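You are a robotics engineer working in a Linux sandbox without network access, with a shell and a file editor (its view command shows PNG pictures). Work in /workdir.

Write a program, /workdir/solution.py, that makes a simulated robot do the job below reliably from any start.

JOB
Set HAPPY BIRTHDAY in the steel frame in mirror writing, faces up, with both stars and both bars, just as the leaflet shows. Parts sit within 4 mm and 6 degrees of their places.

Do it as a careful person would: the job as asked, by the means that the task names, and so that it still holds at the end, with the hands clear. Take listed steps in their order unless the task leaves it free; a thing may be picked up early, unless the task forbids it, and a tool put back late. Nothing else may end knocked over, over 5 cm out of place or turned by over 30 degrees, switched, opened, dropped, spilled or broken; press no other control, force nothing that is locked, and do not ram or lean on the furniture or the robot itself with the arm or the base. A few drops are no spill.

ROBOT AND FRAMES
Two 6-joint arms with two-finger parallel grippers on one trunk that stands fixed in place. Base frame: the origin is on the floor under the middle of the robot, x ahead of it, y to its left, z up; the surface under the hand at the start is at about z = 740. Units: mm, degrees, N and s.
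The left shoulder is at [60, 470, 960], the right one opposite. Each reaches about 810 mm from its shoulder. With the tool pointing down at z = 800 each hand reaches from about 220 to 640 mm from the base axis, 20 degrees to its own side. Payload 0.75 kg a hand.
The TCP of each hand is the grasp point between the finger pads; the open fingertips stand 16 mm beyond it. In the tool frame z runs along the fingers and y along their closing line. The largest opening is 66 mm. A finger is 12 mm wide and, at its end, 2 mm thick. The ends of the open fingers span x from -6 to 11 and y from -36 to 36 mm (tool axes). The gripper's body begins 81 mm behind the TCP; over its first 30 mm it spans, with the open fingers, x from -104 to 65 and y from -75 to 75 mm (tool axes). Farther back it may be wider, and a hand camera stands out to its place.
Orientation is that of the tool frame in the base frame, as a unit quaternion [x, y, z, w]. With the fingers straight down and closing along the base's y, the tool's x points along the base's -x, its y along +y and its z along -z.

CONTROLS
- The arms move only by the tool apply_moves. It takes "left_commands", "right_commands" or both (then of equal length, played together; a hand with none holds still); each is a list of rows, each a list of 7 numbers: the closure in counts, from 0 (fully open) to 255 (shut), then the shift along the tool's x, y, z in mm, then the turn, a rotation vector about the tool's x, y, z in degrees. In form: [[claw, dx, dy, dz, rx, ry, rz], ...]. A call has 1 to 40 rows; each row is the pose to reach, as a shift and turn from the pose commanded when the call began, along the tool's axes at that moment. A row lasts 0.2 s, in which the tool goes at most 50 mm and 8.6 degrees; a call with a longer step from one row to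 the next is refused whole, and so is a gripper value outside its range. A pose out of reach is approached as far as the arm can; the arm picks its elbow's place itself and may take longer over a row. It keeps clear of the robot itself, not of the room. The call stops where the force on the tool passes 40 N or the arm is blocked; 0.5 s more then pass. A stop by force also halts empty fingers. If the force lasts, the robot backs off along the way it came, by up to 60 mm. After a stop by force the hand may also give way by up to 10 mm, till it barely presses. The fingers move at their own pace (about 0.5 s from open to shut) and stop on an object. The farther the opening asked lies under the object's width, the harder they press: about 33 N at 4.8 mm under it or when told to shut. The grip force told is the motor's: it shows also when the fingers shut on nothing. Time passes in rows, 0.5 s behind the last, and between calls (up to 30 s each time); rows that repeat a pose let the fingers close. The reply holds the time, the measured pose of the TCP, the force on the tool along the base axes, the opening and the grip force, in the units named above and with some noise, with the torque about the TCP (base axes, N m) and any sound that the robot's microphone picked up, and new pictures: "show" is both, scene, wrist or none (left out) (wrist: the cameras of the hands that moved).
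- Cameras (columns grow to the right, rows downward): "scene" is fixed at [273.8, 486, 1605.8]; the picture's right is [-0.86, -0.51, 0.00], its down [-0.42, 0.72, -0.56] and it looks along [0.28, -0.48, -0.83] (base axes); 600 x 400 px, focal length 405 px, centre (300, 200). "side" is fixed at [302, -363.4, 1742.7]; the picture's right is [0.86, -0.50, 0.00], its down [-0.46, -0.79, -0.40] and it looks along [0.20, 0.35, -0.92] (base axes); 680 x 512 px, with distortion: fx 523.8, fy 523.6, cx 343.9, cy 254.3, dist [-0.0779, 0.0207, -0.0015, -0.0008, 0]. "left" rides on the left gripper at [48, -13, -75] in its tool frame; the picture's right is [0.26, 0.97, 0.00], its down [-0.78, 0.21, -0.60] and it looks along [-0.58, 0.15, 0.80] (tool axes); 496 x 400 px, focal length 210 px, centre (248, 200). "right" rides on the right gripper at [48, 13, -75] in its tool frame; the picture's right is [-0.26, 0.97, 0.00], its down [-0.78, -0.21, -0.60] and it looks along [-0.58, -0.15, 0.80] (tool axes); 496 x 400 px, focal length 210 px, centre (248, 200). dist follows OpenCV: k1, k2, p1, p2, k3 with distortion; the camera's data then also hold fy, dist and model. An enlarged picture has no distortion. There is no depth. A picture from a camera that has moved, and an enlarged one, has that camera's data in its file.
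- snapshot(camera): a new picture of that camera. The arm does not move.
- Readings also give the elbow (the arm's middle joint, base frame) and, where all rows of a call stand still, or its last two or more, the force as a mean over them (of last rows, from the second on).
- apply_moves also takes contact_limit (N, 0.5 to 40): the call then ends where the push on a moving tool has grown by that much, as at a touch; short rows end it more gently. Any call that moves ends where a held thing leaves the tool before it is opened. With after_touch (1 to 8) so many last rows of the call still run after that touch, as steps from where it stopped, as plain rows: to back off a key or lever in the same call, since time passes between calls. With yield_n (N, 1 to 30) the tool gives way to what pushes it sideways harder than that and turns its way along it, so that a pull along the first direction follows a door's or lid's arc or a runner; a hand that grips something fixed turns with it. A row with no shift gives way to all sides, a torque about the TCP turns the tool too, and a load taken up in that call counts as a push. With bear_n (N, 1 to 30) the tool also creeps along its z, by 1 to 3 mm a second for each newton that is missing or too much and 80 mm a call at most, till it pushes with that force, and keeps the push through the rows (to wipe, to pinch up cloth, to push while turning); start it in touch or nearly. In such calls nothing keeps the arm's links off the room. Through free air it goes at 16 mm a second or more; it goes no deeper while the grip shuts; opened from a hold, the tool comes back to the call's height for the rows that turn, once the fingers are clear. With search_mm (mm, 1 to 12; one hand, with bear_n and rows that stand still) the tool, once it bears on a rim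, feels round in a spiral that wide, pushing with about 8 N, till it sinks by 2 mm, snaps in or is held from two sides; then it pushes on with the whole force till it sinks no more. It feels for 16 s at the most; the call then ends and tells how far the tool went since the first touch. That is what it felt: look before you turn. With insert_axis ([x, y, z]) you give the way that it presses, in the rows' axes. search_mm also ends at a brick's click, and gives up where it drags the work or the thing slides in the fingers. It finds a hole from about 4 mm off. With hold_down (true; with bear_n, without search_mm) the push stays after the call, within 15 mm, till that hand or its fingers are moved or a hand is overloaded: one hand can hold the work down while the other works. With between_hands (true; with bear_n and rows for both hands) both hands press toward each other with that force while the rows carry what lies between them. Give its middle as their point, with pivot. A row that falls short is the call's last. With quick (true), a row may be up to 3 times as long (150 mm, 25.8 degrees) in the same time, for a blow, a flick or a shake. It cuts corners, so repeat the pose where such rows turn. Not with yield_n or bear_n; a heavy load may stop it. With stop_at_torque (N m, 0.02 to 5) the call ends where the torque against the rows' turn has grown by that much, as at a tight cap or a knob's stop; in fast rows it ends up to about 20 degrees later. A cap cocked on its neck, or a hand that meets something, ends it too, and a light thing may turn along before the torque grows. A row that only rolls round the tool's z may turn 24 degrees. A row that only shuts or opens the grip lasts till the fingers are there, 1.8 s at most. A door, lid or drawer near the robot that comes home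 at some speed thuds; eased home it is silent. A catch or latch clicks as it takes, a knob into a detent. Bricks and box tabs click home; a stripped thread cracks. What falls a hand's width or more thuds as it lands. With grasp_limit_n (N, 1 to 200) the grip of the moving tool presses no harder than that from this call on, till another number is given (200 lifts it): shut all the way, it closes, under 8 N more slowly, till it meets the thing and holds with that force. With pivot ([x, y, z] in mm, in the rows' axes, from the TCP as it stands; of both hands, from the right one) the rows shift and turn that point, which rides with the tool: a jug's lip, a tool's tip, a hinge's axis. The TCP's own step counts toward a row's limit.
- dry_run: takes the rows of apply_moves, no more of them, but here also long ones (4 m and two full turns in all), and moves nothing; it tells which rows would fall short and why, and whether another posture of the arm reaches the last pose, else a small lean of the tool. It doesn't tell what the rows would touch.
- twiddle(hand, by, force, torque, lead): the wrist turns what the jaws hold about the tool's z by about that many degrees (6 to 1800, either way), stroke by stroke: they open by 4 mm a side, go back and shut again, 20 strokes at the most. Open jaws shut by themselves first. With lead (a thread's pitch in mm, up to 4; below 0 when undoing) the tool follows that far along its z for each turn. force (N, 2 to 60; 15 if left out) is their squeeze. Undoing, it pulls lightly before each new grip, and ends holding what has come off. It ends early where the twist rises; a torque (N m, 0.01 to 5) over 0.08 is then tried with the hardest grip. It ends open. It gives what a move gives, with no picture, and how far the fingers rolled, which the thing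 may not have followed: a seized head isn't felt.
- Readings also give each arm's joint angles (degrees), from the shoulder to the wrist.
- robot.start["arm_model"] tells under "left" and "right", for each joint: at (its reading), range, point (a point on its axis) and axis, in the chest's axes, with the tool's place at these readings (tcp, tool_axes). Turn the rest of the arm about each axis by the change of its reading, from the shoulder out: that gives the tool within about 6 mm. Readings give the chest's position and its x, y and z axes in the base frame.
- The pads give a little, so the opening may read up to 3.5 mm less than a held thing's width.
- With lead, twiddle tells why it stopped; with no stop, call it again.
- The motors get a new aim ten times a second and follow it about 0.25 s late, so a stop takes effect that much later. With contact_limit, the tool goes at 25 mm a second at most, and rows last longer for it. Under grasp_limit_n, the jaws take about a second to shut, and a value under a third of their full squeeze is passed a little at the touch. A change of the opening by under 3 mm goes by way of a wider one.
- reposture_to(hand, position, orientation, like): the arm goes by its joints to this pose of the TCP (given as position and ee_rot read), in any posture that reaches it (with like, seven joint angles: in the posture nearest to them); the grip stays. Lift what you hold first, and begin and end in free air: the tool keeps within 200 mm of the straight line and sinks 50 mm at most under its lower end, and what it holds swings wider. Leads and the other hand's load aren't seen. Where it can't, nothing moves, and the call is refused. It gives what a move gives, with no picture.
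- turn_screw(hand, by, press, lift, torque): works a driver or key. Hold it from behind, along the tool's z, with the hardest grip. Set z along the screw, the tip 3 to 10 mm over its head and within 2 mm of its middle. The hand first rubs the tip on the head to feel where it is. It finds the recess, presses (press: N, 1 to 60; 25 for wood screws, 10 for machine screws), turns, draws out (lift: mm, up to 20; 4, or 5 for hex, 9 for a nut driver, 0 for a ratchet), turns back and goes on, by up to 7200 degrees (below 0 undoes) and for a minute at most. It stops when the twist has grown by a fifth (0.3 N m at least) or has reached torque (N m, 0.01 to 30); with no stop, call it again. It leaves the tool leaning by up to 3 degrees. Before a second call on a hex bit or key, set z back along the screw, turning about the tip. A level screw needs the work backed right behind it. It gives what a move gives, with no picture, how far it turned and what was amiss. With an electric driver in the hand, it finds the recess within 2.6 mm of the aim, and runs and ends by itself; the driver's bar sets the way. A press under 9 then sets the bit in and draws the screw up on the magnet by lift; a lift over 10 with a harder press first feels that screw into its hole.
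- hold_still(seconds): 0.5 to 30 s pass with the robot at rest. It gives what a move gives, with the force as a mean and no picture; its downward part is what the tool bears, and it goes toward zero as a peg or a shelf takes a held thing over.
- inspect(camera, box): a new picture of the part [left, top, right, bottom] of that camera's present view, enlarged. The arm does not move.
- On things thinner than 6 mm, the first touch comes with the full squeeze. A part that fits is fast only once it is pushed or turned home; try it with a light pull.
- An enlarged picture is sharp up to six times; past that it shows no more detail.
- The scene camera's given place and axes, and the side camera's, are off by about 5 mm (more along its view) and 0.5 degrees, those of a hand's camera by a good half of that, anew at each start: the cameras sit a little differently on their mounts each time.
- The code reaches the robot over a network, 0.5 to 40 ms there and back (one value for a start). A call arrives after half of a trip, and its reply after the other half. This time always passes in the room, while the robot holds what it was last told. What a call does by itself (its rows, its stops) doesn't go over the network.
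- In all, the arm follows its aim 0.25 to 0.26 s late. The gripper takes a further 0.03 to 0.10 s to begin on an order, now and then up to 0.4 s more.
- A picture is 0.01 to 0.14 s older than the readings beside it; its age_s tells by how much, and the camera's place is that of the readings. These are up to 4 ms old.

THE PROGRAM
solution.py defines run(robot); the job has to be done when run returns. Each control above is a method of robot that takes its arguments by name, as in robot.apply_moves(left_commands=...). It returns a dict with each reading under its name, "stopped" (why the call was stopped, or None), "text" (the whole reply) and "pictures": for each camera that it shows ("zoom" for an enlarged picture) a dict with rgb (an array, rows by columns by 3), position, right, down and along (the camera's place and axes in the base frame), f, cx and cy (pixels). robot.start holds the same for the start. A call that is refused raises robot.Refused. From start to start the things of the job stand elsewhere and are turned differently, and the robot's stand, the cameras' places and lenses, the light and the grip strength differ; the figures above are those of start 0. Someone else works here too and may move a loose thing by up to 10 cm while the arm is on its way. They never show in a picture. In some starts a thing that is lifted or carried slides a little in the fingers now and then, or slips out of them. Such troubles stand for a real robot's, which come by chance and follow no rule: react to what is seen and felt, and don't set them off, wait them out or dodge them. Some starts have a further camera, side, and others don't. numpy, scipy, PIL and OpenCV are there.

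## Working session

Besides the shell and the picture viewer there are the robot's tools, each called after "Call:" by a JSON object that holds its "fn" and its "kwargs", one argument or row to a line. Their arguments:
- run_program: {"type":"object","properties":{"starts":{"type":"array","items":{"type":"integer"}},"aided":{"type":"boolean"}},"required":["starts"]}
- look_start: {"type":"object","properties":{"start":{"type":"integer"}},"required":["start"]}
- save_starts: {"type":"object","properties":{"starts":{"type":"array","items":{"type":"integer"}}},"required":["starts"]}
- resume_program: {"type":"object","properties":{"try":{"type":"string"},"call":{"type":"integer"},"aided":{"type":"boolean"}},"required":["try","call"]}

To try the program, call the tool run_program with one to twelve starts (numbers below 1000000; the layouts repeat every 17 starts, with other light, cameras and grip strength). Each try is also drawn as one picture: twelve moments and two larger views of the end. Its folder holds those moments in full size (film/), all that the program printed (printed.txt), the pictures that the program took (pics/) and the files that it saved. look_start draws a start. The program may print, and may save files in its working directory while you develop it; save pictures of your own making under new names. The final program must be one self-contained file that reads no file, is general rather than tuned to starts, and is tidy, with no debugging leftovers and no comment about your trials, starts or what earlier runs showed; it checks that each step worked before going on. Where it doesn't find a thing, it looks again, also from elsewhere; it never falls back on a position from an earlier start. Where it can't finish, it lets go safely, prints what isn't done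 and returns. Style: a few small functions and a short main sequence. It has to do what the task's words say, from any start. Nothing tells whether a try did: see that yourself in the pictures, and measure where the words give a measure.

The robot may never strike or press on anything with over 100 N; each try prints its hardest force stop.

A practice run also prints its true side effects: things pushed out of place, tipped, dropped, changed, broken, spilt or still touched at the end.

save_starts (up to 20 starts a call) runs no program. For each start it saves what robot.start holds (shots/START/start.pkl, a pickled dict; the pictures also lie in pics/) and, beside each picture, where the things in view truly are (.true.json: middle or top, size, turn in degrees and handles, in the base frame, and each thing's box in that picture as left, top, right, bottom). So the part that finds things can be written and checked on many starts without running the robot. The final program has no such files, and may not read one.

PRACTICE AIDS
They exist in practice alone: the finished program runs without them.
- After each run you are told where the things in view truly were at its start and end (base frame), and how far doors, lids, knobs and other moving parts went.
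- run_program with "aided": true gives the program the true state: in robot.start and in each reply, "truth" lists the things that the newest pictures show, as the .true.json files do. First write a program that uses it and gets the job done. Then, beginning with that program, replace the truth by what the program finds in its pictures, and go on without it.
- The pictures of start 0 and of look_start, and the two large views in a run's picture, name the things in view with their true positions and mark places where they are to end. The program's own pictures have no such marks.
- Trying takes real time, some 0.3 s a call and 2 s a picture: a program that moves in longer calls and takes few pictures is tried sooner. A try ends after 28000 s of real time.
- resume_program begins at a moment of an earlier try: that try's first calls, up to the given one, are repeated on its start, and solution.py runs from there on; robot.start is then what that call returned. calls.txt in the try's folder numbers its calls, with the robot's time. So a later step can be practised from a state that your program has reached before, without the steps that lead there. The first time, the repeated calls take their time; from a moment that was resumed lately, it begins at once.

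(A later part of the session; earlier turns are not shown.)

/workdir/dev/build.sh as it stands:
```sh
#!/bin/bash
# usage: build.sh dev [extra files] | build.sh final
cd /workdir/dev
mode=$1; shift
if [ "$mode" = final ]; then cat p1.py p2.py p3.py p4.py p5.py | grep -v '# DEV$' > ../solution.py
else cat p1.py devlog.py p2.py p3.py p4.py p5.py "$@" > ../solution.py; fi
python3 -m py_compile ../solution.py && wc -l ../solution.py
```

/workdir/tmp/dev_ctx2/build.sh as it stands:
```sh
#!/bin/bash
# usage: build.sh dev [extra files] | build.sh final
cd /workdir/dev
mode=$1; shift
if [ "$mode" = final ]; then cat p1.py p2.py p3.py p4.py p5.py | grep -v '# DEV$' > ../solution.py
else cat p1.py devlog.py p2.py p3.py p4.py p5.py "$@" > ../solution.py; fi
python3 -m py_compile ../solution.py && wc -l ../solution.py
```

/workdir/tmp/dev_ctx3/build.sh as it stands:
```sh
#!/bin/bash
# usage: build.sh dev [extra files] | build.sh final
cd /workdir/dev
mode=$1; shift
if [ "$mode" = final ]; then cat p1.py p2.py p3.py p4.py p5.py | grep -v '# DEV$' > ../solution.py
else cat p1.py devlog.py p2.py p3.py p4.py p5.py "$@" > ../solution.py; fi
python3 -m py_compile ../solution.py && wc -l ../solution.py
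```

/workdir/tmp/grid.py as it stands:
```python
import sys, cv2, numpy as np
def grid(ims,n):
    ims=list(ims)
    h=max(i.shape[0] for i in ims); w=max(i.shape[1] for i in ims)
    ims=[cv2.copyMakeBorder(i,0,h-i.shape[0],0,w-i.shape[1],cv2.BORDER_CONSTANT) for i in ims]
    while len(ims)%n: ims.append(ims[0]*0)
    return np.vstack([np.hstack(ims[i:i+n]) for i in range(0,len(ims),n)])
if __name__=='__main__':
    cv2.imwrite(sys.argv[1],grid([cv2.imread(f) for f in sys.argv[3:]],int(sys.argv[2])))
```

```bash
cd /workdir && cat dev/p5.py
```

```text
# ---------------------------------------------------------------- handling

Slot = namedtuple("Slot", "kind x y toward last")
NEAREST_AIM = 236.0  # a hand that aims any nearer would meet the robot's body
FARTHEST_FRAME = 350.0


def line(kinds, y, toward):
    """The places of parts that are packed, one after the other, against the wall that lies toward."""
    ends = np.cumsum([SIZES[kind][0] for kind in kinds])
    return [Slot(kind, toward * (INNER_X - end + SIZES[kind][0] / 2), y, toward, end == ends[-1])
            for kind, end in zip(kinds, ends)]


def forme():
    """All places in the frame, in the order in which they are filled."""
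    slots, edge_y = [], INNER_Y
    for kinds, toward in (("*YPPAH*", -1), (["brown"], 1), ("BIRTHDAY", 1), (["blue"], 1)):
        depth = SIZES[kinds[0]][1]
        slots += line(kinds, edge_y - depth / 2, toward)
        edge_y -= depth
    return slots


FORME = forme()


class Load:
    """A part in a hand. It is steered by its own pose in the axes of the holder that it is over."""

    def __init__(self, bench, hand, part, held):
        self.bench, self.hand, self.kind, self.holder = bench, hand, part.kind, part.holder
        self.held, self.width, self.seen, self.last_seen = held, hand.width, False, part.place
        bench.parts.remove(part)
        hand.load = self

    @property
    def hang(self):
        """How far the part's underside lies below the fingertips."""
        return inverse(self.held)[2, 3]

    @property
    def place(self):
        return self.hand.place @ self.held

    @property
    def local(self):
        return inverse(self.holder.place) @ self.place

    def tips(self, local):
        return self.holder.place @ local @ inverse(self.held)

    def lose(self):
        self.hand.load = None
        log("LOST", self.kind, brief(self.place), "t", self.hand.clock)  # DEV
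        self.bench.lost.append((self.kind, moved(self.place, difference(self.last_seen, self.place) / 2)))
        raise Trouble(f"the {self.kind} slipped out")

    def look(self):
        """See how the part sits in the fingers."""
        view = self.hand.view(carry(self.place, (0, 0, BODY)), 70) if self.kind in WIDTHS else self.hand.view()
        place, share = measure(view, self.kind, self.place, (2, 1.5, 1.5, 1, 1.5, 1.5))
        if share < 0.9:
            place, share = max((place, share), measure(view, self.kind, self.place, (4, 4, 5, 5, 5, 3)),
                               key=lambda item: item[1])
        self.seen = share > 0.75
        if self.seen:
            self.held, self.last_seen = inverse(self.hand.place) @ place, place

    def hover(self, holder, local, lookout=shift(z=40)):
        """Carry the part to 29 mm over a pose, by way of a place from which the camera sees the holder."""
        self.holder = holder
        self.bench.visit(self.hand, holder, lambda: self.tips(lookout @ local))
        self.tell("hover")  # DEV
        if holder is self.bench.frame and not self.seen:
            raise Trouble(f"the {self.kind} does not sit well in the fingers")
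        self.hand.settle(self.tips(shift(z=29) @ local), 2.0, 4.0)

    def steer(self, local, sideways=2.0, height=2.0):
        self.hand.go(self.tips(local), pace=10)
        self.hand.settle(self.tips(local), sideways, height)
        self.tell("steered")  # DEV

    def slide(self, local):
        self.hand.go(self.tips(local), pace=4, free=False)
        self.tell("slid")  # DEV

    def enter(self, course):
        """Slide along course(lead), aiming ever farther beyond what guides the part, until it gets down."""
        for lead in (5, 9, 13):
            for local in course(lead):
                self.slide(local)
            if self.local[2, 3] < local[2, 3] + 4:
                return
        raise Trouble(f"the {self.kind} does not go in")

    def release(self, slot=None):
        """Let go and draw the fingers up."""
        hand, place = self.hand, self.place
        floor = FRAME_FLOOR if slot else TABLE
        part = Part(self.kind, self.holder, upright(*place[:2, 3], floor, yaw_of(place)), FLAT if slot else ANYHOW)
        part.slot, hand.load = slot, None
        self.bench.parts.append(part)
        hand.grip(self.width + (24 if self.kind == "blue" else 9))
        hand.go(shift(z=30) @ hand.place, pace=10)

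    def tell(self, what):  # DEV
        log("  ", what, self.kind, brief(self.local), truly(self.hand, brief(self.local)), "F", self.hand.force, "w", self.hand.width)  # DEV


def grips(hand, slot, bite):
    """Poses of the fingertips in the axes of a part, best first. On a block they keep clear of its neighbour."""
    if slot.kind == "blue":
        return [shift(z=KNOB_TOP - 13) @ pointing(heading, pitch) for heading, pitch in ((90, -10), (-90, 10))]
    along = -hand.sign * 18 if slot.kind == "brown" else -slot.toward * 3
    return [shift(along, 0, SIZES[slot.kind][2] - bite) @ turn("z", half_turn) @ hand.fingers(pitch)
            for half_turn in (0, 180) for pitch in (15, 24, 32)]


def grasp_for(bench, hand, part, slot):
    """A grip that the arm can take both where the part lies and at its slot, and the pose for it here."""
    bite = 7.0 if part.kind == "brown" else 5.0 if bench.frame.gap(part.place) < 0 else 8.0
    for grip in grips(hand, slot, bite):
        if all(hand.reaches(bench.frame.place @ shift(slot.x, slot.y, z) @ grip) for z in (0, 40)):
            with suppress(OutOfReach):
                return grip, hand.within_reach(part.place @ grip)
    raise OutOfReach(f"the {part.kind} lies out of reach")


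def pick(bench, hand, part, slot):
    hand.opening, hand.bias = SIZES[part.kind][1] + 17, hand.biases.get(part.holder, hand.bias)
    for _ in range(2):
        expected = part.place
        bench.visit(hand, part.holder, lambda: shift(z=35) @ grasp_for(bench, hand, part, slot)[1])
        closely = part.kind in WIDTHS and part.spread is ANYHOW
        if not bench.recheck(hand.view(carry(part.place, (0, 0, BODY)), 90) if closely else hand.view(), part):
            bench.lose(part)
            raise Trouble(f"the {part.kind} is not where it was")
        if np.linalg.norm(difference(part.place, expected)) < 8:
            break
    grip, grasp = grasp_for(bench, hand, part, slot)
    log("grasp", part.kind, brief(grasp), hand.joints_for(grasp))  # DEV
    hand.go(grasp, pace=15)
    if hand.settle(grasp, 1.5, 1.2) > 3.5:
        raise Trouble(f"the fingers do not get down to the {part.kind}")
    tips, line = inverse(part.place) @ hand.place, grip[:3, 1]
    squared = moved(tips, np.r_[-line * (line @ tips[:3, 3]), np.degrees(np.cross(tips[:3, 1], line))])
    hand.grip(0, grasp_limit_n=200)
    log("gripped", part.kind, hand.width, difference(squared, grip), "t", hand.clock)  # DEV
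    if abs(hand.width + 1 - (2 * KNOB_RADIUS if part.kind == "blue" else SIZES[part.kind][1])) > 2.5:
        hand.grip(SIZES[part.kind][1] + 17)
        raise Trouble(f"the fingers did not close on the {part.kind}")
    return Load(bench, hand, part, inverse(squared))


def set_aside(bench, load):
    """Stand a part on the table in front of a type case, clear of other things."""
    others = np.vstack([placed(holder.rim, holder.place) for holder in bench.holders]
                       + [placed(body_outline(part.kind), part.place) for part in bench.parts])
    spots = [upright(x, y * load.hand.sign, TABLE, -90) for x in (370, 310) for y in (210, 270, 330, 390)]
    spot = max(spots, key=lambda spot: min(cdist(placed(body_outline(load.kind), spot)[:, :2], others[:, :2]).min(), 35))
    case = bench.cases[load.hand.side]
    load.hover(case, inverse(case.place) @ spot, shift(z=55))
    load.steer(inverse(case.place) @ spot @ shift(z=1))
    load.release()


def room_for(bench, slot):
    """The x and y at which a part would just touch its neighbours, as they stand now."""
    ends, edges = [INNER_X], [INNER_Y]
    for part in bench.set_parts:
        half = abs(part.local[:2, :2]) @ SIZES[part.kind][:2] / 2
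        if part.slot.y == slot.y:
            ends.append(slot.toward * part.local[0, 3] - half[0])
        else:
            edges.append(part.local[1, 3] - half[1])
    width, depth, _ = SIZES[slot.kind]
    return slot.toward * (min(ends) - width / 2), min(edges) - depth / 2


def lay_block(bench, load, slot):
    """Lower a block clear of its neighbours and close up. The fingers stay above the wall or the bar."""
    x, y = np.subtract(room_for(bench, slot), (4.5 * slot.toward, 4.5))
    load.hover(bench.frame, shift(x, y))
    height = max(WALL_HEIGHT + 3.5 - load.hang, 1.0)
    if slot.last:
        load.steer(shift(x, y, WALL_HEIGHT + 1.5))
        load.enter(lambda lead: [shift(slot.x + lead * slot.toward, y, z) for z in (WALL_HEIGHT + 1, height)])
    else:
        load.steer(shift(x, y, height + 1), 2.5, 3)
    load.steer(shift(slot.x - 0.8 * slot.toward, slot.y - 1.2, height), 1.5, 1.2)
    if load.local[2, 3] > height + 4:
        raise Trouble(f"the {slot.kind} does not go in")


def lay_bar(bench, load, slot):
    """Dip one end of a bar into the frame, slide it up to the wall and lower the other end.

    The brown bar keeps room for a finger behind it. The blue one is slid up to the row first.
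    """
    x, y = slot.x - 6 * slot.toward, room_for(bench, slot)[1] - (18 if slot.kind == "brown" else 4)
    level, dip = shift(z=WALL_HEIGHT + 1.5), shift(z=10) @ turn("y", 5 * slot.toward)

    def course(lead):
        end, back = slot.x + lead * slot.toward, y if slot.kind == "brown" else slot.y + 2 * lead
        return [shift(x, back) @ level, shift(x, back) @ dip, shift(end, back) @ dip, shift(end, back, -1)]

    load.hover(bench.frame, shift(x, y), shift(z=40) if slot.kind == "brown" else shift(0, 65, 55))
    load.steer(shift(x, y) @ level)
    load.enter(course)
    load.slide(shift(slot.x, y if slot.kind == "brown" else slot.y))


def push_home(bench, hand, bar):
    """Push a bar, and the row behind it, against the far wall with the shut fingers."""
    frame, fingers = bench.frame.place, hand.fingers(15)
    half = SIZES[bar.kind][1] / 2
    start = frame @ shift(0, bar.local[1, 3] - half - 12, 6) @ fingers
    hand.opening = 1
    hand.travel(shift(z=30) @ start)
    hand.settle(shift(z=30) @ start, 2.5, 4)
    hand.go(start, pace=12)
    hand.go(frame @ shift(0, bar.slot.y - half + 4, 6) @ fingers, pace=4, free=False)
    log("pushed", brief(inverse(frame) @ hand.place))  # DEV
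    hand.go(start, shift(z=30) @ start, pace=12)


def pinch_frame(bench, hand):
    """Shut the fingers on the frame's near wall."""
    def grasp():
        return hand.within_reach(bench.frame.place @ shift(0, -INNER_Y - WALL / 2, 3) @ hand.fingers(20))

    hand.opening = 42
    bench.visit(hand, bench.frame, lambda: shift(z=35) @ grasp())
    hand.go(grasp(), pace=15)
    if hand.settle(grasp(), 2, 1.5) > 4:
        raise Trouble("the fingers do not get down to the frame")
    hand.grip(0, grasp_limit_n=200)
    log("pinch", hand.width)  # DEV
    if abs(hand.width - WALL) > 4:
        hand.grip(42)
        raise Trouble("the fingers did not close on the frame")


def pull_frame(bench, hand, lane):
    """Draw the pinched frame some way towards the robot. Lifting its wall a little eases that."""
    start, yaw, lift = hand.place[:3, 3], yaw_of(bench.frame.place), 6.0
    aim = here = start[:2]
    for _ in range(15):
        if aim[0] <= NEAREST_AIM or start[0] - here[0] > 160 or hand.width < 8:
            break
        ahead = np.array([max(here[0] - 90, NEAREST_AIM), lane]) - here
        lead = aim - here + ahead * 25 / np.linalg.norm(ahead)
        aim = np.maximum(here + lead * min(1, 80 / np.linalg.norm(lead)), (NEAREST_AIM, -np.inf))
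        place = upright(*aim, start[2] + lift, -90 + (yaw + 90) * np.exp((here[0] - start[0]) / 80))
        if not hand.go(hand.within_reach(place @ hand.fingers(20)), pace=8, free=False):
            aim = hand.place[:2, 3]
        here, lift = hand.place[:2, 3], np.clip(lift + start[2] + 2 - hand.place[2, 3], 0, 12)
        log("drag", aim, brief(hand.place), lift, hand.width, hand.force)  # DEV
    for _ in range(2):
        hand.go(shift(z=start[2] - hand.place[2, 3]) @ hand.place, free=False)
    hand.grip(42)
    wall = upright(*hand.place[:2, 3], FRAME_FLOOR, yaw_of(hand.place @ inverse(hand.fingers(20))))
    bench.frame.place = wall @ shift(0, INNER_Y + WALL / 2)
    bench.forget(bench.frame)


def draw_frame(bench):
    """Draw the frame out from between the cases, towards where both arms reach all of it."""
    hand = bench.hand_for(bench.frame.place)
    left, right = (placed(case.rim, case.place)[:, 1] for case in bench.cases.values())
    pinch_frame(bench, hand)
    pull_frame(bench, hand, np.clip(-15, right.max() + 115, left.min() - 115))
    bench.refind(hand, bench.frame)


# ---------------------------------------------------------------- the job

def survey(bench):
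    views = [View(picture) for name, picture in bench.robot.start["pictures"].items() if name not in SIDES]
    for holder in bench.holders:
        bench.locate(holder, views)
    for hand in bench.hands.values():
        bench.take_stock(hand)


def sits_well(part, locked):
    """Whether a part is in its place or, as long as no bar locks its row, near enough to be pushed there."""
    miss = abs(np.array([part.local[0, 3] - part.slot.x, part.local[1, 3] - part.slot.y, yaw_of(part.local)]))
    return bool(np.all(miss < ((3.5, 3.5, 5) if locked else (6, 10, 12))))


def parts_in_place(bench):
    """The parts that fill the first slots as they should."""
    parts, good = {part.slot: part for part in bench.set_parts}, []
    for slot in FORME:
        locked = any(other.kind not in WIDTHS and other.y <= slot.y for other in parts)
        if slot not in parts or not sits_well(parts[slot], locked):
            break
        good.append(parts[slot])
    return good


def fill(bench, slot, part):
    hand = bench.hand_for(part.place)
    if bench.frame not in hand.biases:
        bench.review(hand)
    bench.reviewed = False
    load = pick(bench, hand, part, slot)
    (lay_block if slot.kind in WIDTHS else lay_bar)(bench, load, slot)
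    load.release(slot)
    if slot.kind == "blue":
        expect_locked(bench)


def expect_locked(bench):
    for part in bench.set_parts:
        part.local[1, 3] = part.slot.y


def set_next(bench, hand, good):
    """Set the next part, or first put right or take out what lies wrong in the frame."""
    slot = FORME[len(good)]
    wrong = [part for part in bench.parts if part not in good and bench.frame.gap(part.place) < 10]
    last = wrong[-1] if wrong else None
    if last and last.kind == "brown" and last.slot and abs(last.local[0, 3]) < 3.5:
        bench.reviewed = False
        push_home(bench, hand, last)
        expect_locked(bench)
    elif last and (len(wrong) > 1 or last.kind != slot.kind):
        bench.reviewed = False
        own_slot = last.slot or next(each for each in FORME if each.kind == last.kind)
        set_aside(bench, pick(bench, bench.hand_for(last.place), last, own_slot))
    else:
        stock = wrong or [part for part in bench.parts if part.kind == slot.kind and not part.slot]
        if stock:
            fill(bench, slot, stock[0])
        else:
            bench.lost.append((slot.kind, bench.frame.around))


def advance(bench):
    """Take the step that the state of things calls for. Tells whether the job is done."""
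    loads = [hand.load for hand in bench.hands.values() if hand.load]
    nearest = min(bench.hands.values(), key=lambda hand: bench.frame.gap(hand.place))
    if loads:
        set_aside(bench, loads[0])
    elif bench.frame.place[0, 3] > FARTHEST_FRAME:
        draw_frame(bench)
    elif not bench.reviewed:
        bench.review(nearest)
    elif bench.lost:
        bench.seek(*bench.lost[0])
        del bench.lost[0]
    elif len(parts_in_place(bench)) < len(FORME):
        set_next(bench, nearest, parts_in_place(bench))
    else:
        return True
    return False


def work(bench):
    """Go on through troubles until the job is done or the same one keeps coming back."""
    troubles, surveyed = Counter(), False
    for _ in range(120):
        try:
            if not surveyed:
                survey(bench)
                surveyed = True
            if advance(bench):
                return
        except (Trouble, bench.robot.Refused) as trouble:
            log("TROUBLE", trouble)  # DEV
            troubles[str(trouble)] += 1
            if troubles[str(trouble)] > 4:
                raise Trouble(trouble) from trouble
    raise Trouble("the parts do not stay in their places")


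def clear_hands(bench):
    for hand in bench.hands.values():
        with suppress(Trouble, bench.robot.Refused):
            if hand.load:
                set_aside(bench, hand.load)
        with suppress(Trouble, bench.robot.Refused):
            hand.opening = WIDEST
            hand.park()


def run(robot):
    bench = Bench(robot)
    try:
        work(bench)
    except Trouble as trouble:
        missing = [slot.kind for slot in FORME[len(parts_in_place(bench)):]]
        print(f"Not done: {trouble}. Not in place: {' '.join(missing)}")
    clear_hands(bench)
    log("THE END")  # DEV
```

```bash
cd /workdir && dev/build.sh dev && cat tmp/l.sh
```

```text
1353 ../solution.py
#!/bin/bash
# l.sh run start [from-pattern] [n]
f=/workdir/runs/$1_start$2/log.txt
grep -v -e ' miss ' -e '\[ v[0-9]' -e ' read ' -e 'settled' -e ' align ' -e ' measure ' $f | sed 's/  */ /g; s/\[ /[/g' | cut -c1-${W:-190}
```

Call:
{"fn": "run_program", "kwargs": {
  "starts": [11,9]
}}

```text
start 11: the program ran to its end; ended at 603 s after 390 calls; force stops 0; side effects: none; picture: runs/018_start11/film.png
truly, at the start (base frame, mm): steel type frame middle [560.0, -41.0, 751.0], turned -63.0 degrees; star ornament middle [478.0, -222.0, 760.0], turned -89.0 degrees; wood letter h middle [526.0, 144.0, 760.0], turned -92.0 degrees; wood letter a middle [594.0, 281.0, 760.0], turned -92.0 degrees; wood letter p middle [602.0, -220.0, 760.0], turned -89.0 degrees; wood letter p middle [604.0, -290.0, 760.0], turned -89.0 degrees; wood letter y middle [542.0, -291.0, 760.0], turned -89.0 degrees; star ornament middle [480.0, -292.0, 760.0], turned -89.0 degrees; wood letter b middle [588.0, 141.0, 760.0], turned -92.0 degrees; wood letter i middle [467.0, 216.0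, 760.0], turned -92.0 degrees; wood letter r middle [605.0, -359.0, 760.0], turned -89.0 degrees; wood letter t middle [540.0, -221.0, 760.0], turned -89.0 degrees; wood letter h middle [470.0, 286.0, 760.0], turned -92.0 degrees; wood letter d middle [532.0, 283.0, 760.0], turned -92.0 degrees; wood letter a middle [591.0, 211.0, 760.0], turned -92.0 degrees; wood letter y middle [543.0, -361.0, 760.0], turned -89.0 degrees
truly, at the end (base frame, mm): steel type frame middle [326.0, -51.0, 751.0], turned -97.0 degrees; star ornament middle [366.0, 10.0, 761.0], turned -97.0 degrees; wood letter h middle [315.0, -48.0, 761.0], turned -97.0 degrees; wood letter a middle [320.0, -8.0, 761.0], turned -97.0 degrees; wood letter p middle [361.0, -37.0, 761.0], turned -97.0 degrees; wood letter p middle [358.0, -54.0, 761.0], turned -97.0 degrees; wood letter y middle [363.0, -16.0, 761.0], turned -97.0 degrees; star ornament middle [351.0, -118.0, 761.0], turned -97.0 degrees; wood letter b middle [307.0, -118.0, 761.0], turned -97.0 degrees; wood letter i middle [309.0, -103.0, 761.0], turned -97.0 degrees; wood letter r middle [311.0, -86.0, 761.0], turned -97.0 degrees; wood letter t middle [313.0, -67.0, 761.0], turned -97.0 degrees; wood letter h middle [354.0, -94.0, 761.0], turned -97.0 degrees; wood letter d middle [318.0, -28.0, 761.0], turned -97.0 degrees; wood letter a middle [356.0, -73.0, 761.0], turned -97.0 degrees; wood letter y middle [323.0, 15.0, 761.0], turned -97.0 degrees

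start 9: the program ran to its end; ended at 596 s after 374 calls; force stops 0; side effects: none; picture: runs/018_start9/film.png
truly, at the start (base frame, mm): steel type frame middle [597.0, -71.0, 751.0], turned -87.0 degrees; star ornament middle [473.0, -245.0, 760.0], turned -90.0 degrees; wood letter h middle [527.0, 113.0, 760.0], turned -91.0 degrees; wood letter a middle [592.0, 252.0, 760.0], turned -91.0 degrees; wood letter p middle [597.0, -245.0, 760.0], turned -90.0 degrees; wood letter p middle [597.0, -315.0, 760.0], turned -90.0 degrees; wood letter y middle [535.0, -315.0, 760.0], turned -90.0 degrees; star ornament middle [473.0, -315.0, 760.0], turned -90.0 degrees; wood letter b middle [589.0, 112.0, 760.0], turned -91.0 degrees; wood letter i middle [466.0, 185.0, 760.0], turned -91.0 degrees; wood letter r middle [597.0, -385.0, 760.0], turned -90.0 degrees; wood letter t middle [535.0, -245.0, 760.0], turned -90.0 degrees; wood letter h middle [468.0, 255.0, 760.0], turned -91.0 degrees; wood letter d middle [530.0, 253.0, 760.0], turned -91.0 degrees; wood letter a middle [590.0, 182.0, 760.0], turned -91.0 degrees; wood letter y middle [535.0, -385.0, 760.0], turned -90.0 degrees
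truly, at the end (base frame, mm): steel type frame middle [309.0, -45.0, 751.0], turned -97.0 degrees; star ornament middle [333.0, -113.0, 761.0], turned -97.0 degrees; wood letter h middle [298.0, -42.0, 761.0], turned -97.0 degrees; wood letter a middle [303.0, -2.0, 761.0], turned -97.0 degrees; wood letter p middle [341.0, -49.0, 761.0], turned -97.0 degrees; wood letter p middle [343.0, -32.0, 761.0], turned -97.0 degrees; wood letter y middle [346.0, -11.0, 761.0], turned -97.0 degrees; star ornament middle [349.0, 15.0, 761.0], turned -97.0 degrees; wood letter b middle [289.0, -113.0, 761.0], turned -97.0 degrees; wood letter i middle [291.0, -97.0, 761.0], turned -97.0 degrees; wood letter r middle [293.0, -80.0, 761.0], turned -97.0 degrees; wood letter t middle [296.0, -61.0, 761.0], turned -97.0 degrees; wood letter h middle [336.0, -89.0, 761.0], turned -97.0 degrees; wood letter d middle [301.0, -22.0, 761.0], turned -97.0 degrees; wood letter a middle [339.0, -68.0, 761.0], turned -97.0 degrees; wood letter y middle [306.0, 21.0, 761.0], turned -97.0 degrees
```

```bash
cd /workdir && cat runs/018_start11/printed.txt; W=260 tmp/l.sh 018 11 | grep -E 'REVIEW|LOST|MISSING|ANCHOR|TEXT|STOPPED|TROUBLE|bar |ends|refound|locate|pushed|END|blue|brown' | head -120
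```

```text
locate frame [555. -28.33 750. 0. 0. -62. ] 0.75
locate left case [555. 218.33 748. 0. 0. -93. ] 0.84
locate right case [575. -295. 748. 0. 0. -87.] 0.83
refound left case [555.8 209.5 748. 0. 0. -93.86]
 bar brown [650.65 204.1 748. 0. 0. -93.86] 0.59 1.1
 ends 1.0
 bar blue [632.45 231.39 748. 0. 0. -93.86] 0.37 -0.38
 bar blue [664.6 173.1 748. 0. 0. -93.86] 0.27 -0.39
refound right case [572.08 -284.93 748. 0. 0. -89.81]
 bar brown [643.19 -317.69 748. 0. 0. -89.81] 0.53 0.44
 ends 0.5
 bar brown [642.97 -251.69 748. 0. 0. -89.81] 0.53 0.35
 ends 0.5
 bar blue [667.07 -283.61 748. 0. 0. -89.81] 0.73 0.85
 ends 1.0
refound frame [559.25 -31.2 750. 0. 0. -63.16]
refound frame [393.98 -33.42 750. 0. 0. -92.01]
 TEXT right hand out of reach, approached as far as the arm can: row 2 (row 2: the arm would meet the robot's body; short by 4.0 mm and 0.0 degrees)
 TEXT right hand out of reach, approached as far as the arm can: row 1 (row 1: the arm would meet the robot's body; short by 8.0 mm and 1.0 degrees)
ANCHOR True [3.41 0.41 -0.67 -0.01 0.74 0.47]
refound frame [325.86 -42.08 750. 0. 0. -96.54]
REVIEW unseen [] t 89.1
REVIEW *(1.0 -0.5 0) unseen [] t 110.2
REVIEW *(1.1 -0.4 0) Y(3.6 -0.9 1) unseen [] t 130.1
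REVIEW *(1.0 -0.4 0) Y(1.8 -0.5 -0) P(2.1 -0.4 -0) unseen [] t 151.1
REVIEW *(0.8 -0.4 0) Y(1.2 -0.5 -1) P(1.3 -0.3 -1) P(1.7 -1.5 -1) unseen [] t 173.7
REVIEW *(1.0 -0.3 0) Y(1.4 -0.4 -1) P(1.5 -0.2 -1) P(1.8 -1.4 -1) unseen [] t 180.3
REVIEW *(0.4 -0.6 0) Y(0.3 -0.6 0) P(0.4 -0.3 -0) P(0.1 -0.9 -0) A(0.3 -0.4 1) unseen [] t 207.1
REVIEW *(0.1 -0.8 0) Y(0.1 -0.7 0) P(0.1 -0.4 -0) P(-0.1 -0.9 0) A(-0.3 -0.2 0) H(-0.3 -0.3 0) unseen [] t 230.1
REVIEW *(0.1 -0.9 0) Y(0.5 -0.6 -0) P(0.6 -0.3 -0) P(0.5 -0.8 0) A(0.4 -0.2 0) H(0.5 -0.4 -0) *(1.2 -0.9 0) unseen [] t 256.8
 ends 1.0
grasp brown [650.97 220.83 754.2 -165.61 -13.66 -97.26] [-18.91 62.68 -45.92 -11.15 57.64 -99.06]
gripped brown 16.9 [0.36 0. -0.12 0.14 0.94 -0. ] t 266.4
 hover brown [-6.43 -7.08 39.68 0.87 0.69 0.09] F [-1.8 2.5 0.6] w 16.8
 steered brown [-3.19 -7.63 16.16 0.24 -0.41 -0.19] F [0.8 -0.1 0.8] w 16.8
 slid brown [-6.22 -7.6 13.4 -0.06 0.15 -0.05] F [-1. 0.7 1.7] w 16.8
 slid brown [-5.91 -7.7 9.76 -0.21 5.19 -0.07] F [-4.1 8. 2. ] w 16.8
 slid brown [0.3 -5.97 7.72 -0.34 5.76 -0. ] F [-5.1 12.7 3.7] w 16.8
 slid brown [1.51 -4.92 -1.68 -0.3 0.78 0.25] F [2.8 -4. 1.5] w 16.8
 slid brown [0.68 -6.23 -1.21 0.1 0.16 -0.03] F [5.4 -7.4 -1. ] w 16.8
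 ends 0.52
REVIEW *(-0.0 -0.9 0) Y(-0.1 -0.7 0) P(-0.0 -0.3 0) P(-0.2 -0.9 0) A(-0.3 -0.2 0) H(-0.3 -0.2 0) *(0.4 -0.6 1) brown(-0.7 -16.9 0) unseen [] t 286.2
pushed [0.51 -3.25 6.71 178.91 -14.27 -0.37]
 ends 1.0
REVIEW *(-0.0 -0.6 0) Y(-0.1 -0.3 0) P(-0.0 -0.1 -0) P(-0.3 -0.2 0) A(-0.4 -0.1 0) H(-0.4 -0.0 0) *(0.2 -0.0 0) brown(-0.6 0.0 0) unseen [] t 298.2
 ends 0.5
REVIEW *(0.2 -0.5 0) Y(0.3 -0.4 0) P(0.5 -0.2 -0) P(0.3 -0.2 0) A(0.2 -0.1 0) H(0.3 -0.1 0) *(0.9 -0.2 0) brown(0.1 -0.1 0) B(-0.4 -10.4 0) unseen [] t 322.5
 ends 0.5
REVIEW *(0.2 -0.4 0) Y(0.4 -0.4 -0) P(0.6 -0.3 0) P(0.5 -0.3 0) A(0.4 -0.3 0) H(0.6 -0.4 -0) *(1.3 -0.6 0) brown(-1.0 -2.1 1) B(-1.3 -1.2 0) unseen [] t 348.3
 ends 0.5
REVIEW *(0.4 -0.4 0) Y(0.6 -0.3 0) P(0.8 -0.1 -0) P(0.7 -0.3 0) A(0.7 -0.2 0) H(0.7 -0.3 -0) *(1.4 -0.5 0) brown(0.3 -1.9 1) B(-0.0 -1.0 0) I(-0.7 -2.0 0) unseen [] t 371.6
 ends 0.5
REVIEW *(0.2 -0.4 0) Y(0.5 -0.5 -0) P(0.7 -0.4 -0) P(0.7 -0.4 0) A(0.5 -0.4 0) H(0.7 -0.6 -0) *(1.4 -0.8 -0) brown(-0.8 -0.7 -0) B(-0.3 -1.1 0) I(-0.8 -2.4 -0) R(-1.8 -1.2 0) unseen [] t 399.1
 ends 0.5
REVIEW *(0.1 -0.3 0) Y(0.5 -0.3 -0) P(0.8 -0.2 -0) P(0.7 -0.3 -0) A(0.6 -0.2 -0) H(0.9 -0.4 -0) *(1.7 -0.6 -0) brown(-0.9 -0.6 -0) B(-0.4 -1.2 0) I(-0.7 -2.3 -0) R(-1.7 -1.1 0) T(-2.6 -1.0 0) unseen [] t 425.1
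 ends 0.5
REVIEW *(0.2 -0.2 0) Y(0.4 -0.2 0) P(0.7 -0.1 -0) P(0.6 -0.2 -0) A(0.6 -0.1 0) H(0.6 -0.2 -0) *(1.4 -0.4 -0) brown(0.4 -0.3 -0) B(-0.1 -2.2 0) I(0.0 -2.6 -0) R(0.1 -2.2 -0) T(-0.1 -2.5 0) H(-0.7 -5.7 -2) unseen [] t 460.4
 ends 0.57
REVIEW *(0.2 -0.5 0) Y(0.4 -0.3 0) P(0.6 -0.1 -0) P(0.5 -0.3 0) A(0.4 -0.2 0) H(0.5 -0.3 -0) *(1.2 -0.4 -0) brown(0.2 -0.4 -0) B(-0.2 -2.2 0) I(-0.0 -2.6 -0) R(0.0 -2.2 -0) T(-0.2 -2.5 0) H(-0.4 -6.0 -1) D(-0.6 -1.1 -0) unseen [] t 485.9
 ends 0.5
REVIEW *(0.4 -0.5 0) Y(0.6 -0.4 0) P(0.8 -0.3 -0) P(0.8 -0.3 -0) A(0.8 -0.3 -0) H(0.8 -0.4 -0) *(1.5 -0.6 -0) brown(0.4 -0.6 -0) B(-0.1 -2.1 0) I(0.2 -2.7 -0) R(0.3 -2.3 -0) T(0.1 -2.6 0) H(0.1 -6.3 -0) D(0.2 -1.5 -0) A(-0.2 -2.5 0) unseen [] t 521.2
 ends 0.5
REVIEW *(0.1 -0.6 -0) Y(0.4 -0.6 -0) P(0.6 -0.5 -0) P(0.5 -0.5 -0) A(0.4 -0.5 -0) H(0.6 -0.6 -0) *(1.3 -0.8 -0) brown(-1.6 -1.0 -0) B(-0.3 -3.4 -0) I(-0.1 -3.4 -0) R(-0.1 -3.1 -1) T(-0.4 -2.9 -0) H(-0.4 -6.2 -0) D(-0.4 -2.2 -0) A(-0.4 -2.0 -0) Y(-0.6 -9.9 0) u
 ends 1.0
grasp blue [666.41 -284.74 769. -179.95 18. -179.67] [19.72 57.22 -38.87 -9.7 52.79 22.75]
gripped blue 13.0 [-0. -0.97 -1.03 7.86 -0. 0. ] t 568.8
 hover blue [-5.14 19.96 58.02 -1.04 -0.81 -0.51] F [-3.5 -6.4 -1. ] w 13.0
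 steered blue [-4.91 -46.61 16.27 -0.05 -0.14 0.05] F [0.3 -2.7 0.4] w 13.0
 slid blue [-9.79 -35.67 15.68 -0.32 0.05 1.12] F [-8.1 -6.2 1.2] w 13.0
 slid blue [-12. -37.43 10.66 -0.35 5.43 1.49] F [-3.2 7.6 -2.7] w 13.0
 slid blue [-2.43 -37.17 10.55 -0.23 5.41 1.73] F [-2.7 8.6 -3.8] w 13.0
 slid blue [-0.6 -35.78 1.48 -0.32 0.75 1.09] F [-7.2 -5.2 2.7] w 13.0
 slid blue [-1.03 -35.57 1.27 -0.18 0.15 0.44] F [-3. -6.6 0.1] w 13.0
 ends 0.49
 ends 0.51
 ends 0.0
 ends 0.41
 ends 0.52
REVIEW *(0.0 -0.4 -0) Y(0.2 -0.3 -0) P(0.3 -0.2 -0) P(0.3 -0.2 -0) A(0.2 -0.2 0) H(0.4 -0.2 -0) *(1.1 -0.4 0) brown(-1.2 -1.9 -0) B(-0.1 -0.7 -0) I(-0.2 -0.8 -0) R(-0.2 -0.8 -1) T(-0.6 -0.6 -0) H(-0.6 -0.7 -0) D(-0.6 -0.5 -0) A(-0.5 -0.5 -0) Y(-0.5 -1.1 -0) bl
THE END
```

View /workdir/runs/018_start11/film.png

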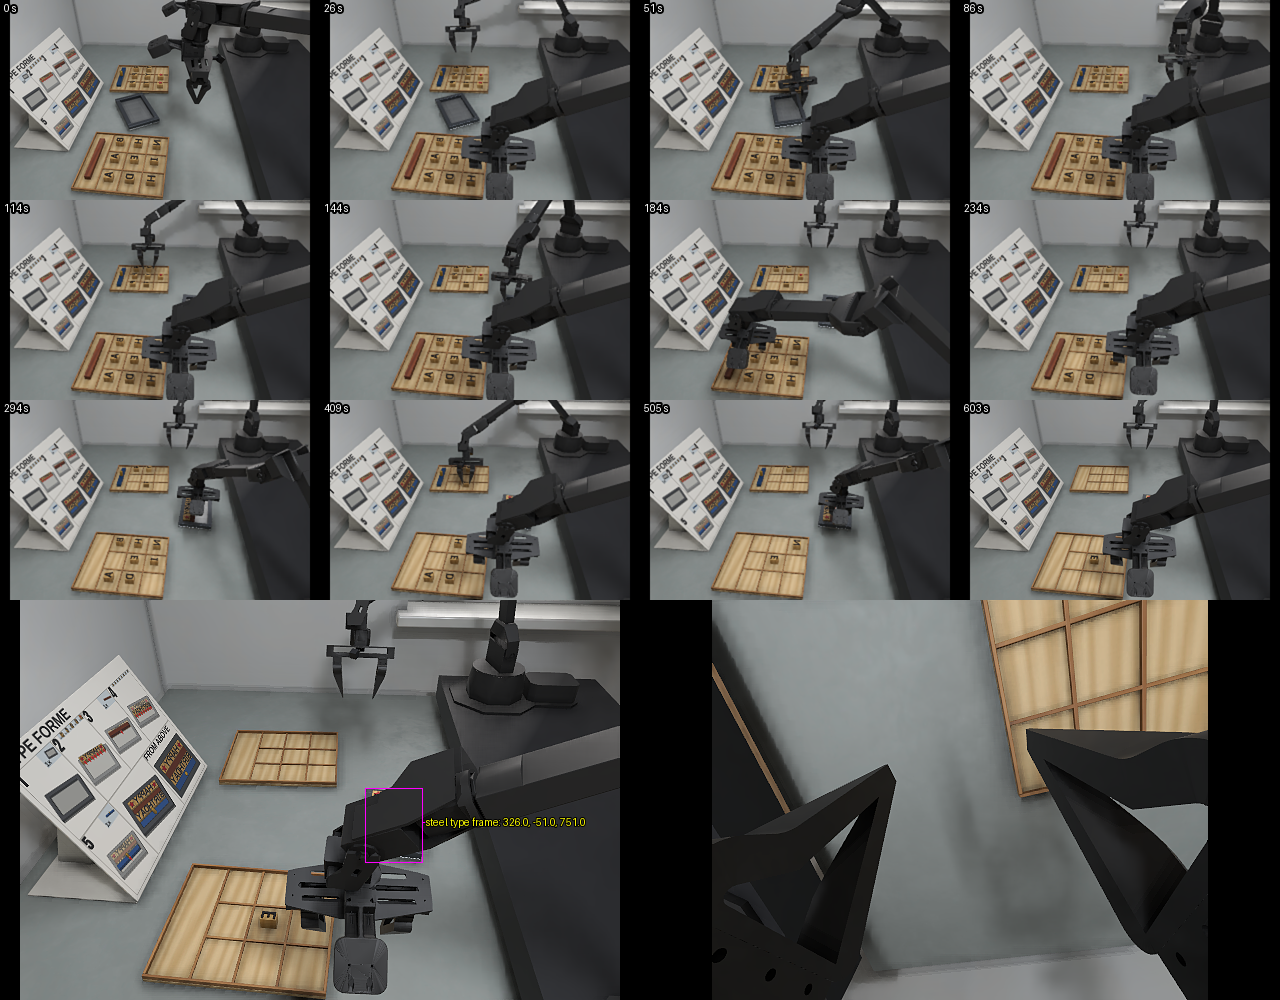

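```bash
cd /workdir && ls runs/018_start11/*.jpg | tail -8; ls runs/018_start11/pics | tail -3; ls runs/018_start9/*.jpg | tail -8; python3 tmp/grid.py tmp/g1.png 2 $(ls runs/018_start11/*review.jpg | tail -1) $(ls runs/018_start9/*review.jpg | tail -1); W=400 tmp/l.sh 018 9 | grep -E 'LOST|MISSING|ANCHOR|TEXT|STOPPED|TROUBLE|bar |ends|refound|locate|pushed|END|blue|brown' | cut -c1-200 | grep -v REVIEW | head -120;  W=400 tmp/l.sh 018 9 | grep REVIEW | tail -1;  W=400 tmp/l.sh 018 11 | grep REVIEW | tail -1
```

```text
runs/018_start11/v079_brown.jpg
runs/018_start11/v080_B.jpg
runs/018_start11/v081_blue.jpg
runs/018_start11/v082_review.jpg
runs/018_start11/v083_brown.jpg
runs/018_start11/v084_B.jpg
runs/018_start11/v085_review.jpg
runs/018_start11/v086_review.jpg
434_right.png
435_zoom.json
435_zoom.png
runs/018_start9/v071_review.jpg
runs/018_start9/v072_blue.jpg
runs/018_start9/v073_blue.jpg
runs/018_start9/v074_fram.jpg
runs/018_start9/v075_brown.jpg
runs/018_start9/v076_blue.jpg
runs/018_start9/v077_review.jpg
runs/018_start9/v078_review.jpg
locate frame [585. -58.33 750. 0. 0. -86. ] 0.81
locate left case [548.33 188.33 748. 0. 0. -93. ] 0.87
locate right case [561.67 -318.33 748. 0. 0. -90. ] 0.88
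refound left case [565.3 184.64 748. 0. 0. -88.47]
 bar brown [658.24 188.11 748. 0. 0. -88.47] 0.73 1.35
 ends 1.0
 bar blue [639.55 213.63 748. 0. 0. -91.47] 0.34 -0.46
 bar blue [675.03 158.55 748. 0. 0. -88.47] 0.24 -0.43
refound right case [561.42 -312.44 748. 0. 0. -90.41]
 bar brown [630.18 -345.93 748. 0. 0. -90.41] 0.47 -0.19
 bar brown [630.67 -277.93 748. 0. 0. -90.41] 0.44 -0.24
 bar blue [656.43 -312.11 748. 0. 0. -90.41] 0.74 1.2
 ends 1.0
refound frame [595.57 -69.55 750. 0. 0. -87.82]
 TEXT stopped in row 5 (right hand): the held thing left the tool; the commanded pose is now the measured one
 STOPPED stopped in row 5 (right hand): the held thing left the tool; the commanded pose is now the measured one
refound frame [548.44 -90.26 750. 0. 0. -90.26]
refound frame [382.28 -54.71 750. 0. 0. -95.92]
 TEXT right hand out of reach, approached as far as the arm can: row 2 (row 2: the arm would meet the robot's body; short by 26.0 mm and 3.0 degrees)
ANCHOR True [2.55 0.02 -0.03 0.35 0.58 -0.2 ]
refound frame [314.36 -59.46 750. 0. 0. -98.03]
 ends 1.0
grasp brown [659.3 204.78 754.2 -163.44 -14.79 -92.88] [-18.8 62.17 -44.28 -18.08 53.45 -101.01]
gripped brown 16.9 [-0.2 0. 0.96 0.21 -0.31 0. ] t 294.6
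 hover brown [-7.75 -6.2 46.96 1.08 0.25 -0.4 ] F [-3.7 5.7 0.4] w 16.9
 steered brown [-4.96 -8.21 15.1 0.06 -0.13 -0.05] F [0.5 0.6 2.5] w 16.9
 slid brown [-4.97 -8.28 13.76 0.14 -0.05 -0.04] F [-2.3 4.6 1.7] w 16.9
 slid brown [-5.19 -7.56 9.52 0.08 4.88 -0.22] F [-3.6 6.6 1.9] w 16.9
 slid brown [-0.02 -6.14 7.78 -0.18 5.6 -0.15] F [-3.6 13. 2.2] w 16.9
 slid brown [0.63 -2.13 -1.09 0.09 0.26 0.38] F [3.4 -0.9 1.8] w 16.9
 slid brown [-0.38 -3.79 -0.45 0.26 -0.22 0.3 ] F [5.1 -6.9 -1.7] w 16.9
 ends 0.5
pushed [2.46 -2.35 6.11 179.43 -14.48 -0.6 ]
 ends 0.87
 ends 0.67
 ends 0.56
 ends 0.49
 ends 0.49
 ends 0.42
 ends 0.42
 ends 0.5
 ends 0.5
 ends 1.0
grasp blue [655.68 -313.11 769. 179.96 16. 179.64] [16.75 57.24 -39.26 -7.43 57.98 20.8 ]
gripped blue 12.9 [-0. -0.68 -1. 5.84 -0. -0. ] t 565.4
 hover blue [-9.19 20.53 56.96 -1.88 0.47 1.54] F [-3. -7.7 -0.7] w 12.9
 steered blue [-6.38 -39.93 15.78 0.09 0.41 0.23] F [0.7 0. 0.1] w 12.9
 slid blue [-7.12 -33.99 15.93 -0.81 -0.01 0.31] F [-7.5 -8.3 2. ] w 12.9
 slid blue [-8.96 -34.08 9.58 -0.42 4.92 0.84] F [-2.4 7.3 -2.6] w 12.9
 slid blue [0.82 -33.93 9.07 -0.29 4.93 0.84] F [-1.3 9.5 -4.9] w 12.9
 slid blue [1.61 -33.63 1.51 -0.48 0.21 0.56] F [-6.4 -6.4 2. ] w 12.9
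 slid blue [0.19 -33.8 1.72 -0.33 -0.24 -0.31] F [-2.9 -7.4 2.1] w 13.0
 ends 0.5
 ends 0.87
THE END
REVIEW *(0.3 -0.4 -0) Y(0.6 -0.3 -0) P(0.8 -0.2 -0) P(0.6 -0.2 -0) A(0.6 -0.1 0) H(0.9 -0.1 0) *(1.4 -0.2 0) brown(-1.0 -0.2 -0) B(-0.1 -0.8 1) I(-0.4 -0.7 -0) R(-0.5 -0.7 -0) T(-0.8 -0.6 -0) H(-0.8 -0.7 -0) D(-0.9 -0.5 -0) A(-1.0 -0.6 -0) Y(-1.2 -0.9 -0) blue(-1.3 -2.3 0) unseen [] t 591.6
REVIEW *(0.0 -0.4 -0) Y(0.2 -0.3 -0) P(0.3 -0.2 -0) P(0.3 -0.2 -0) A(0.2 -0.2 0) H(0.4 -0.2 -0) *(1.1 -0.4 0) brown(-1.2 -1.9 -0) B(-0.1 -0.7 -0) I(-0.2 -0.8 -0) R(-0.2 -0.8 -1) T(-0.6 -0.6 -0) H(-0.6 -0.7 -0) D(-0.6 -0.5 -0) A(-0.5 -0.5 -0) Y(-0.5 -1.1 -0) blue(-1.7 -2.4 1) unseen [] t 598.7
```

View /workdir/tmp/g1.png

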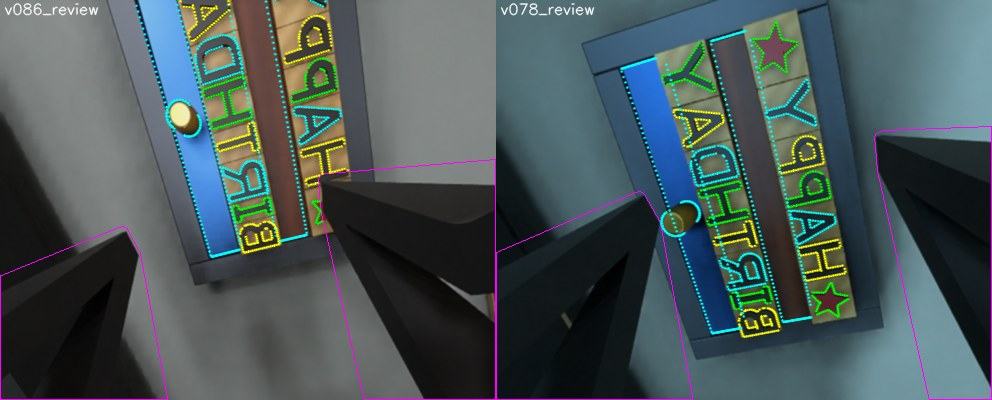

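```bash
cd /workdir && for s in 11 9; do grep -A2 -E 'measure (brown|blue)' runs/018_start$s/log.txt | grep -E 'measure (brown|blue)|ends|v0' | sed 's/  */ /g' | paste -sd' ' | sed 's/ measure/\nmeasure/g' | cut -c1-150; echo; done; python3 tmp/grid.py tmp/g1.png 3 runs/018_start11/v07[5-9]*.jpg runs/018_start11/v08[0-5]*.jpg
```

```text
measure brown [ 0.58 -0.44 0. 0. 0. -0.26] 1.0   [ v001_brown ]  ends 1.0 
measure brown [ 1.29 0.58 0. 0. 0. -3.16] 0.39   [ v002_brown ]  ends 0.5 
measure brown [-1.54 1.06 0. 0. 0. 3.28] 0.39   [ v003_brown ]  ends 0.5 
measure blue [1.21 0.11 0. 0. 0. 0.74] 1.0   [ v004_blue ]  ends 1.0 
measure brown [ 0.71 -0.31 0. 0. 0. 0.44] 1.0   [ v021_brown ]  ends 1.0 
measure brown [-0.02 -0.04 -1.26 -0.52 0.49 0.32] 1.0   [ v022_brown ] 
measure brown [-0.38 0.35 0. 0. 0. 0.1 ] 0.81   [ v024_brown ]  ends 0.52 
measure brown [0.11 0.01 0. 0. 0. 0.3 ] 0.96   [ v026_brown ]  ends 1.0 
measure brown [ 0.7 -0.08 0. 0. 0. -0.12] 0.71   [ v029_brown ]  ends 0.5 
measure brown [-1.09 -1.98 0. 0. 0. 0.75] 0.8   [ v032_brown ]  ends 0.5 
measure brown [1.33 0.11 0. 0. 0. 0.12] 0.75   [ v037_brown ]  ends 0.5 
measure brown [-1.14 1.27 -0. 0. 0. -1.44] 0.71   [ v040_brown ]  ends 0.5 
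measure brown [-0.14 0.07 0. 0. 0. -0.01] 0.72   [ v046_brown ]  ends 0.5 
measure brown [1.31 0.33 0. 0. 0. 0.06] 0.72   [ v052_brown ]  ends 0.5 
measure brown [-0.13 -0.16 0. 0. 0. 0.24] 0.77   [ v058_brown ]  ends 0.57 
measure brown [ 0.13 -0.16 0. 0. 0. -0.11] 0.74   [ v063_brown ]  ends 0.5 
measure brown [-1.91 -0.41 0. 0. 0. -0.29] 0.78   [ v068_brown ]  ends 0.5 
measure blue [-0.11 -0.78 0. 0. 0. -0.61] 0.98   [ v074_blue ]  ends 1.0 
measure blue [-0.35 -2.02 -0.17 -0.79 0.42 0.09] 0.96   [ v075_blue ] 
measure brown [ 0.07 -0.52 0. 0. 0. 0.65] 0.52   [ v077_brown ]  ends 0.49 
measure brown [-0.35 -0. 0. 0. 0. 0.33] 0.49   [ v078_brown ]  ends 0.51 
measure brown [ 1. -7.81 0. 0. 0. 6.53] 0.92   [ v079_brown ]  ends 0.0 
measure blue [ 0.33 -2.39 0. 0. 0. 0.11] 0.69   [ v081_blue ]  ends 0.41 
measure brown [ 0.36 -1.87 0. 0. 0. 0.1 ] 0.67   [ v083_brown ]  ends 0.52


measure brown [ 0.68 1.74 0. 0. 0. -0.27] 1.0   [ v001_brown ]  ends 1.0 
measure blue [ 0.95 -0.04 0. 0. 0. 0.57] 1.0   [ v002_blue ]  ends 1.0 
measure brown [ 0.69 -0.27 0. 0. 0. 0.14] 1.0   [ v024_brown ]  ends 1.0 
measure brown [-1.38 0.41 1.19 0.32 0.7 0.91] 1.0   [ v025_brown ] 
measure brown [ 0.8 -2.61 0. 0. 0. 0.16] 0.82   [ v027_brown ]  ends 0.5 
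measure brown [0.16 0.04 0. 0. 0. 0.06] 0.89   [ v029_brown ]  ends 0.87 
measure brown [-1.06 -0.19 0. 0. 0. -0.29] 0.82   [ v033_brown ]  ends 0.67 
measure brown [-0.18 -0.17 0. 0. 0. -0.12] 0.75   [ v037_brown ]  ends 0.56 
measure brown [ 0.61 -0.13 0. 0. 0. -0.53] 0.72   [ v041_brown ]  ends 0.49 
measure brown [-0.04 0.05 -0. 0. 0. -0.02] 0.73   [ v048_brown ]  ends 0.49 
measure brown [ 1.68 0.11 -0. 0. 0. 0.48] 0.72   [ v054_brown ]  ends 0.42 
measure brown [ 0.08 -0.02 -0. 0. 0. -0. ] 0.69   [ v058_brown ]  ends 0.42 
measure brown [ 0.2 0.07 0. 0. 0. -0.04] 0.68   [ v062_brown ]  ends 0.5 
measure brown [-1.72 -0.54 0. 0. 0. -0.12] 0.73   [ v066_brown ]  ends 0.5 
measure blue [ 0.05 -0.7 0. 0. 0. -0.52] 0.98   [ v072_blue ]  ends 1.0 
measure blue [-0.91 -0.65 -0.79 -0.73 0.47 0.08] 0.98   [ v073_blue ] 
measure brown [-0.11 -0.18 0. 0. 0. -0.34] 0.68   [ v075_brown ]  ends 0.5 
measure blue [-0.45 -2.35 0. 0. 0. 0.46] 0.87   [ v076_blue ]  ends 0.87
```

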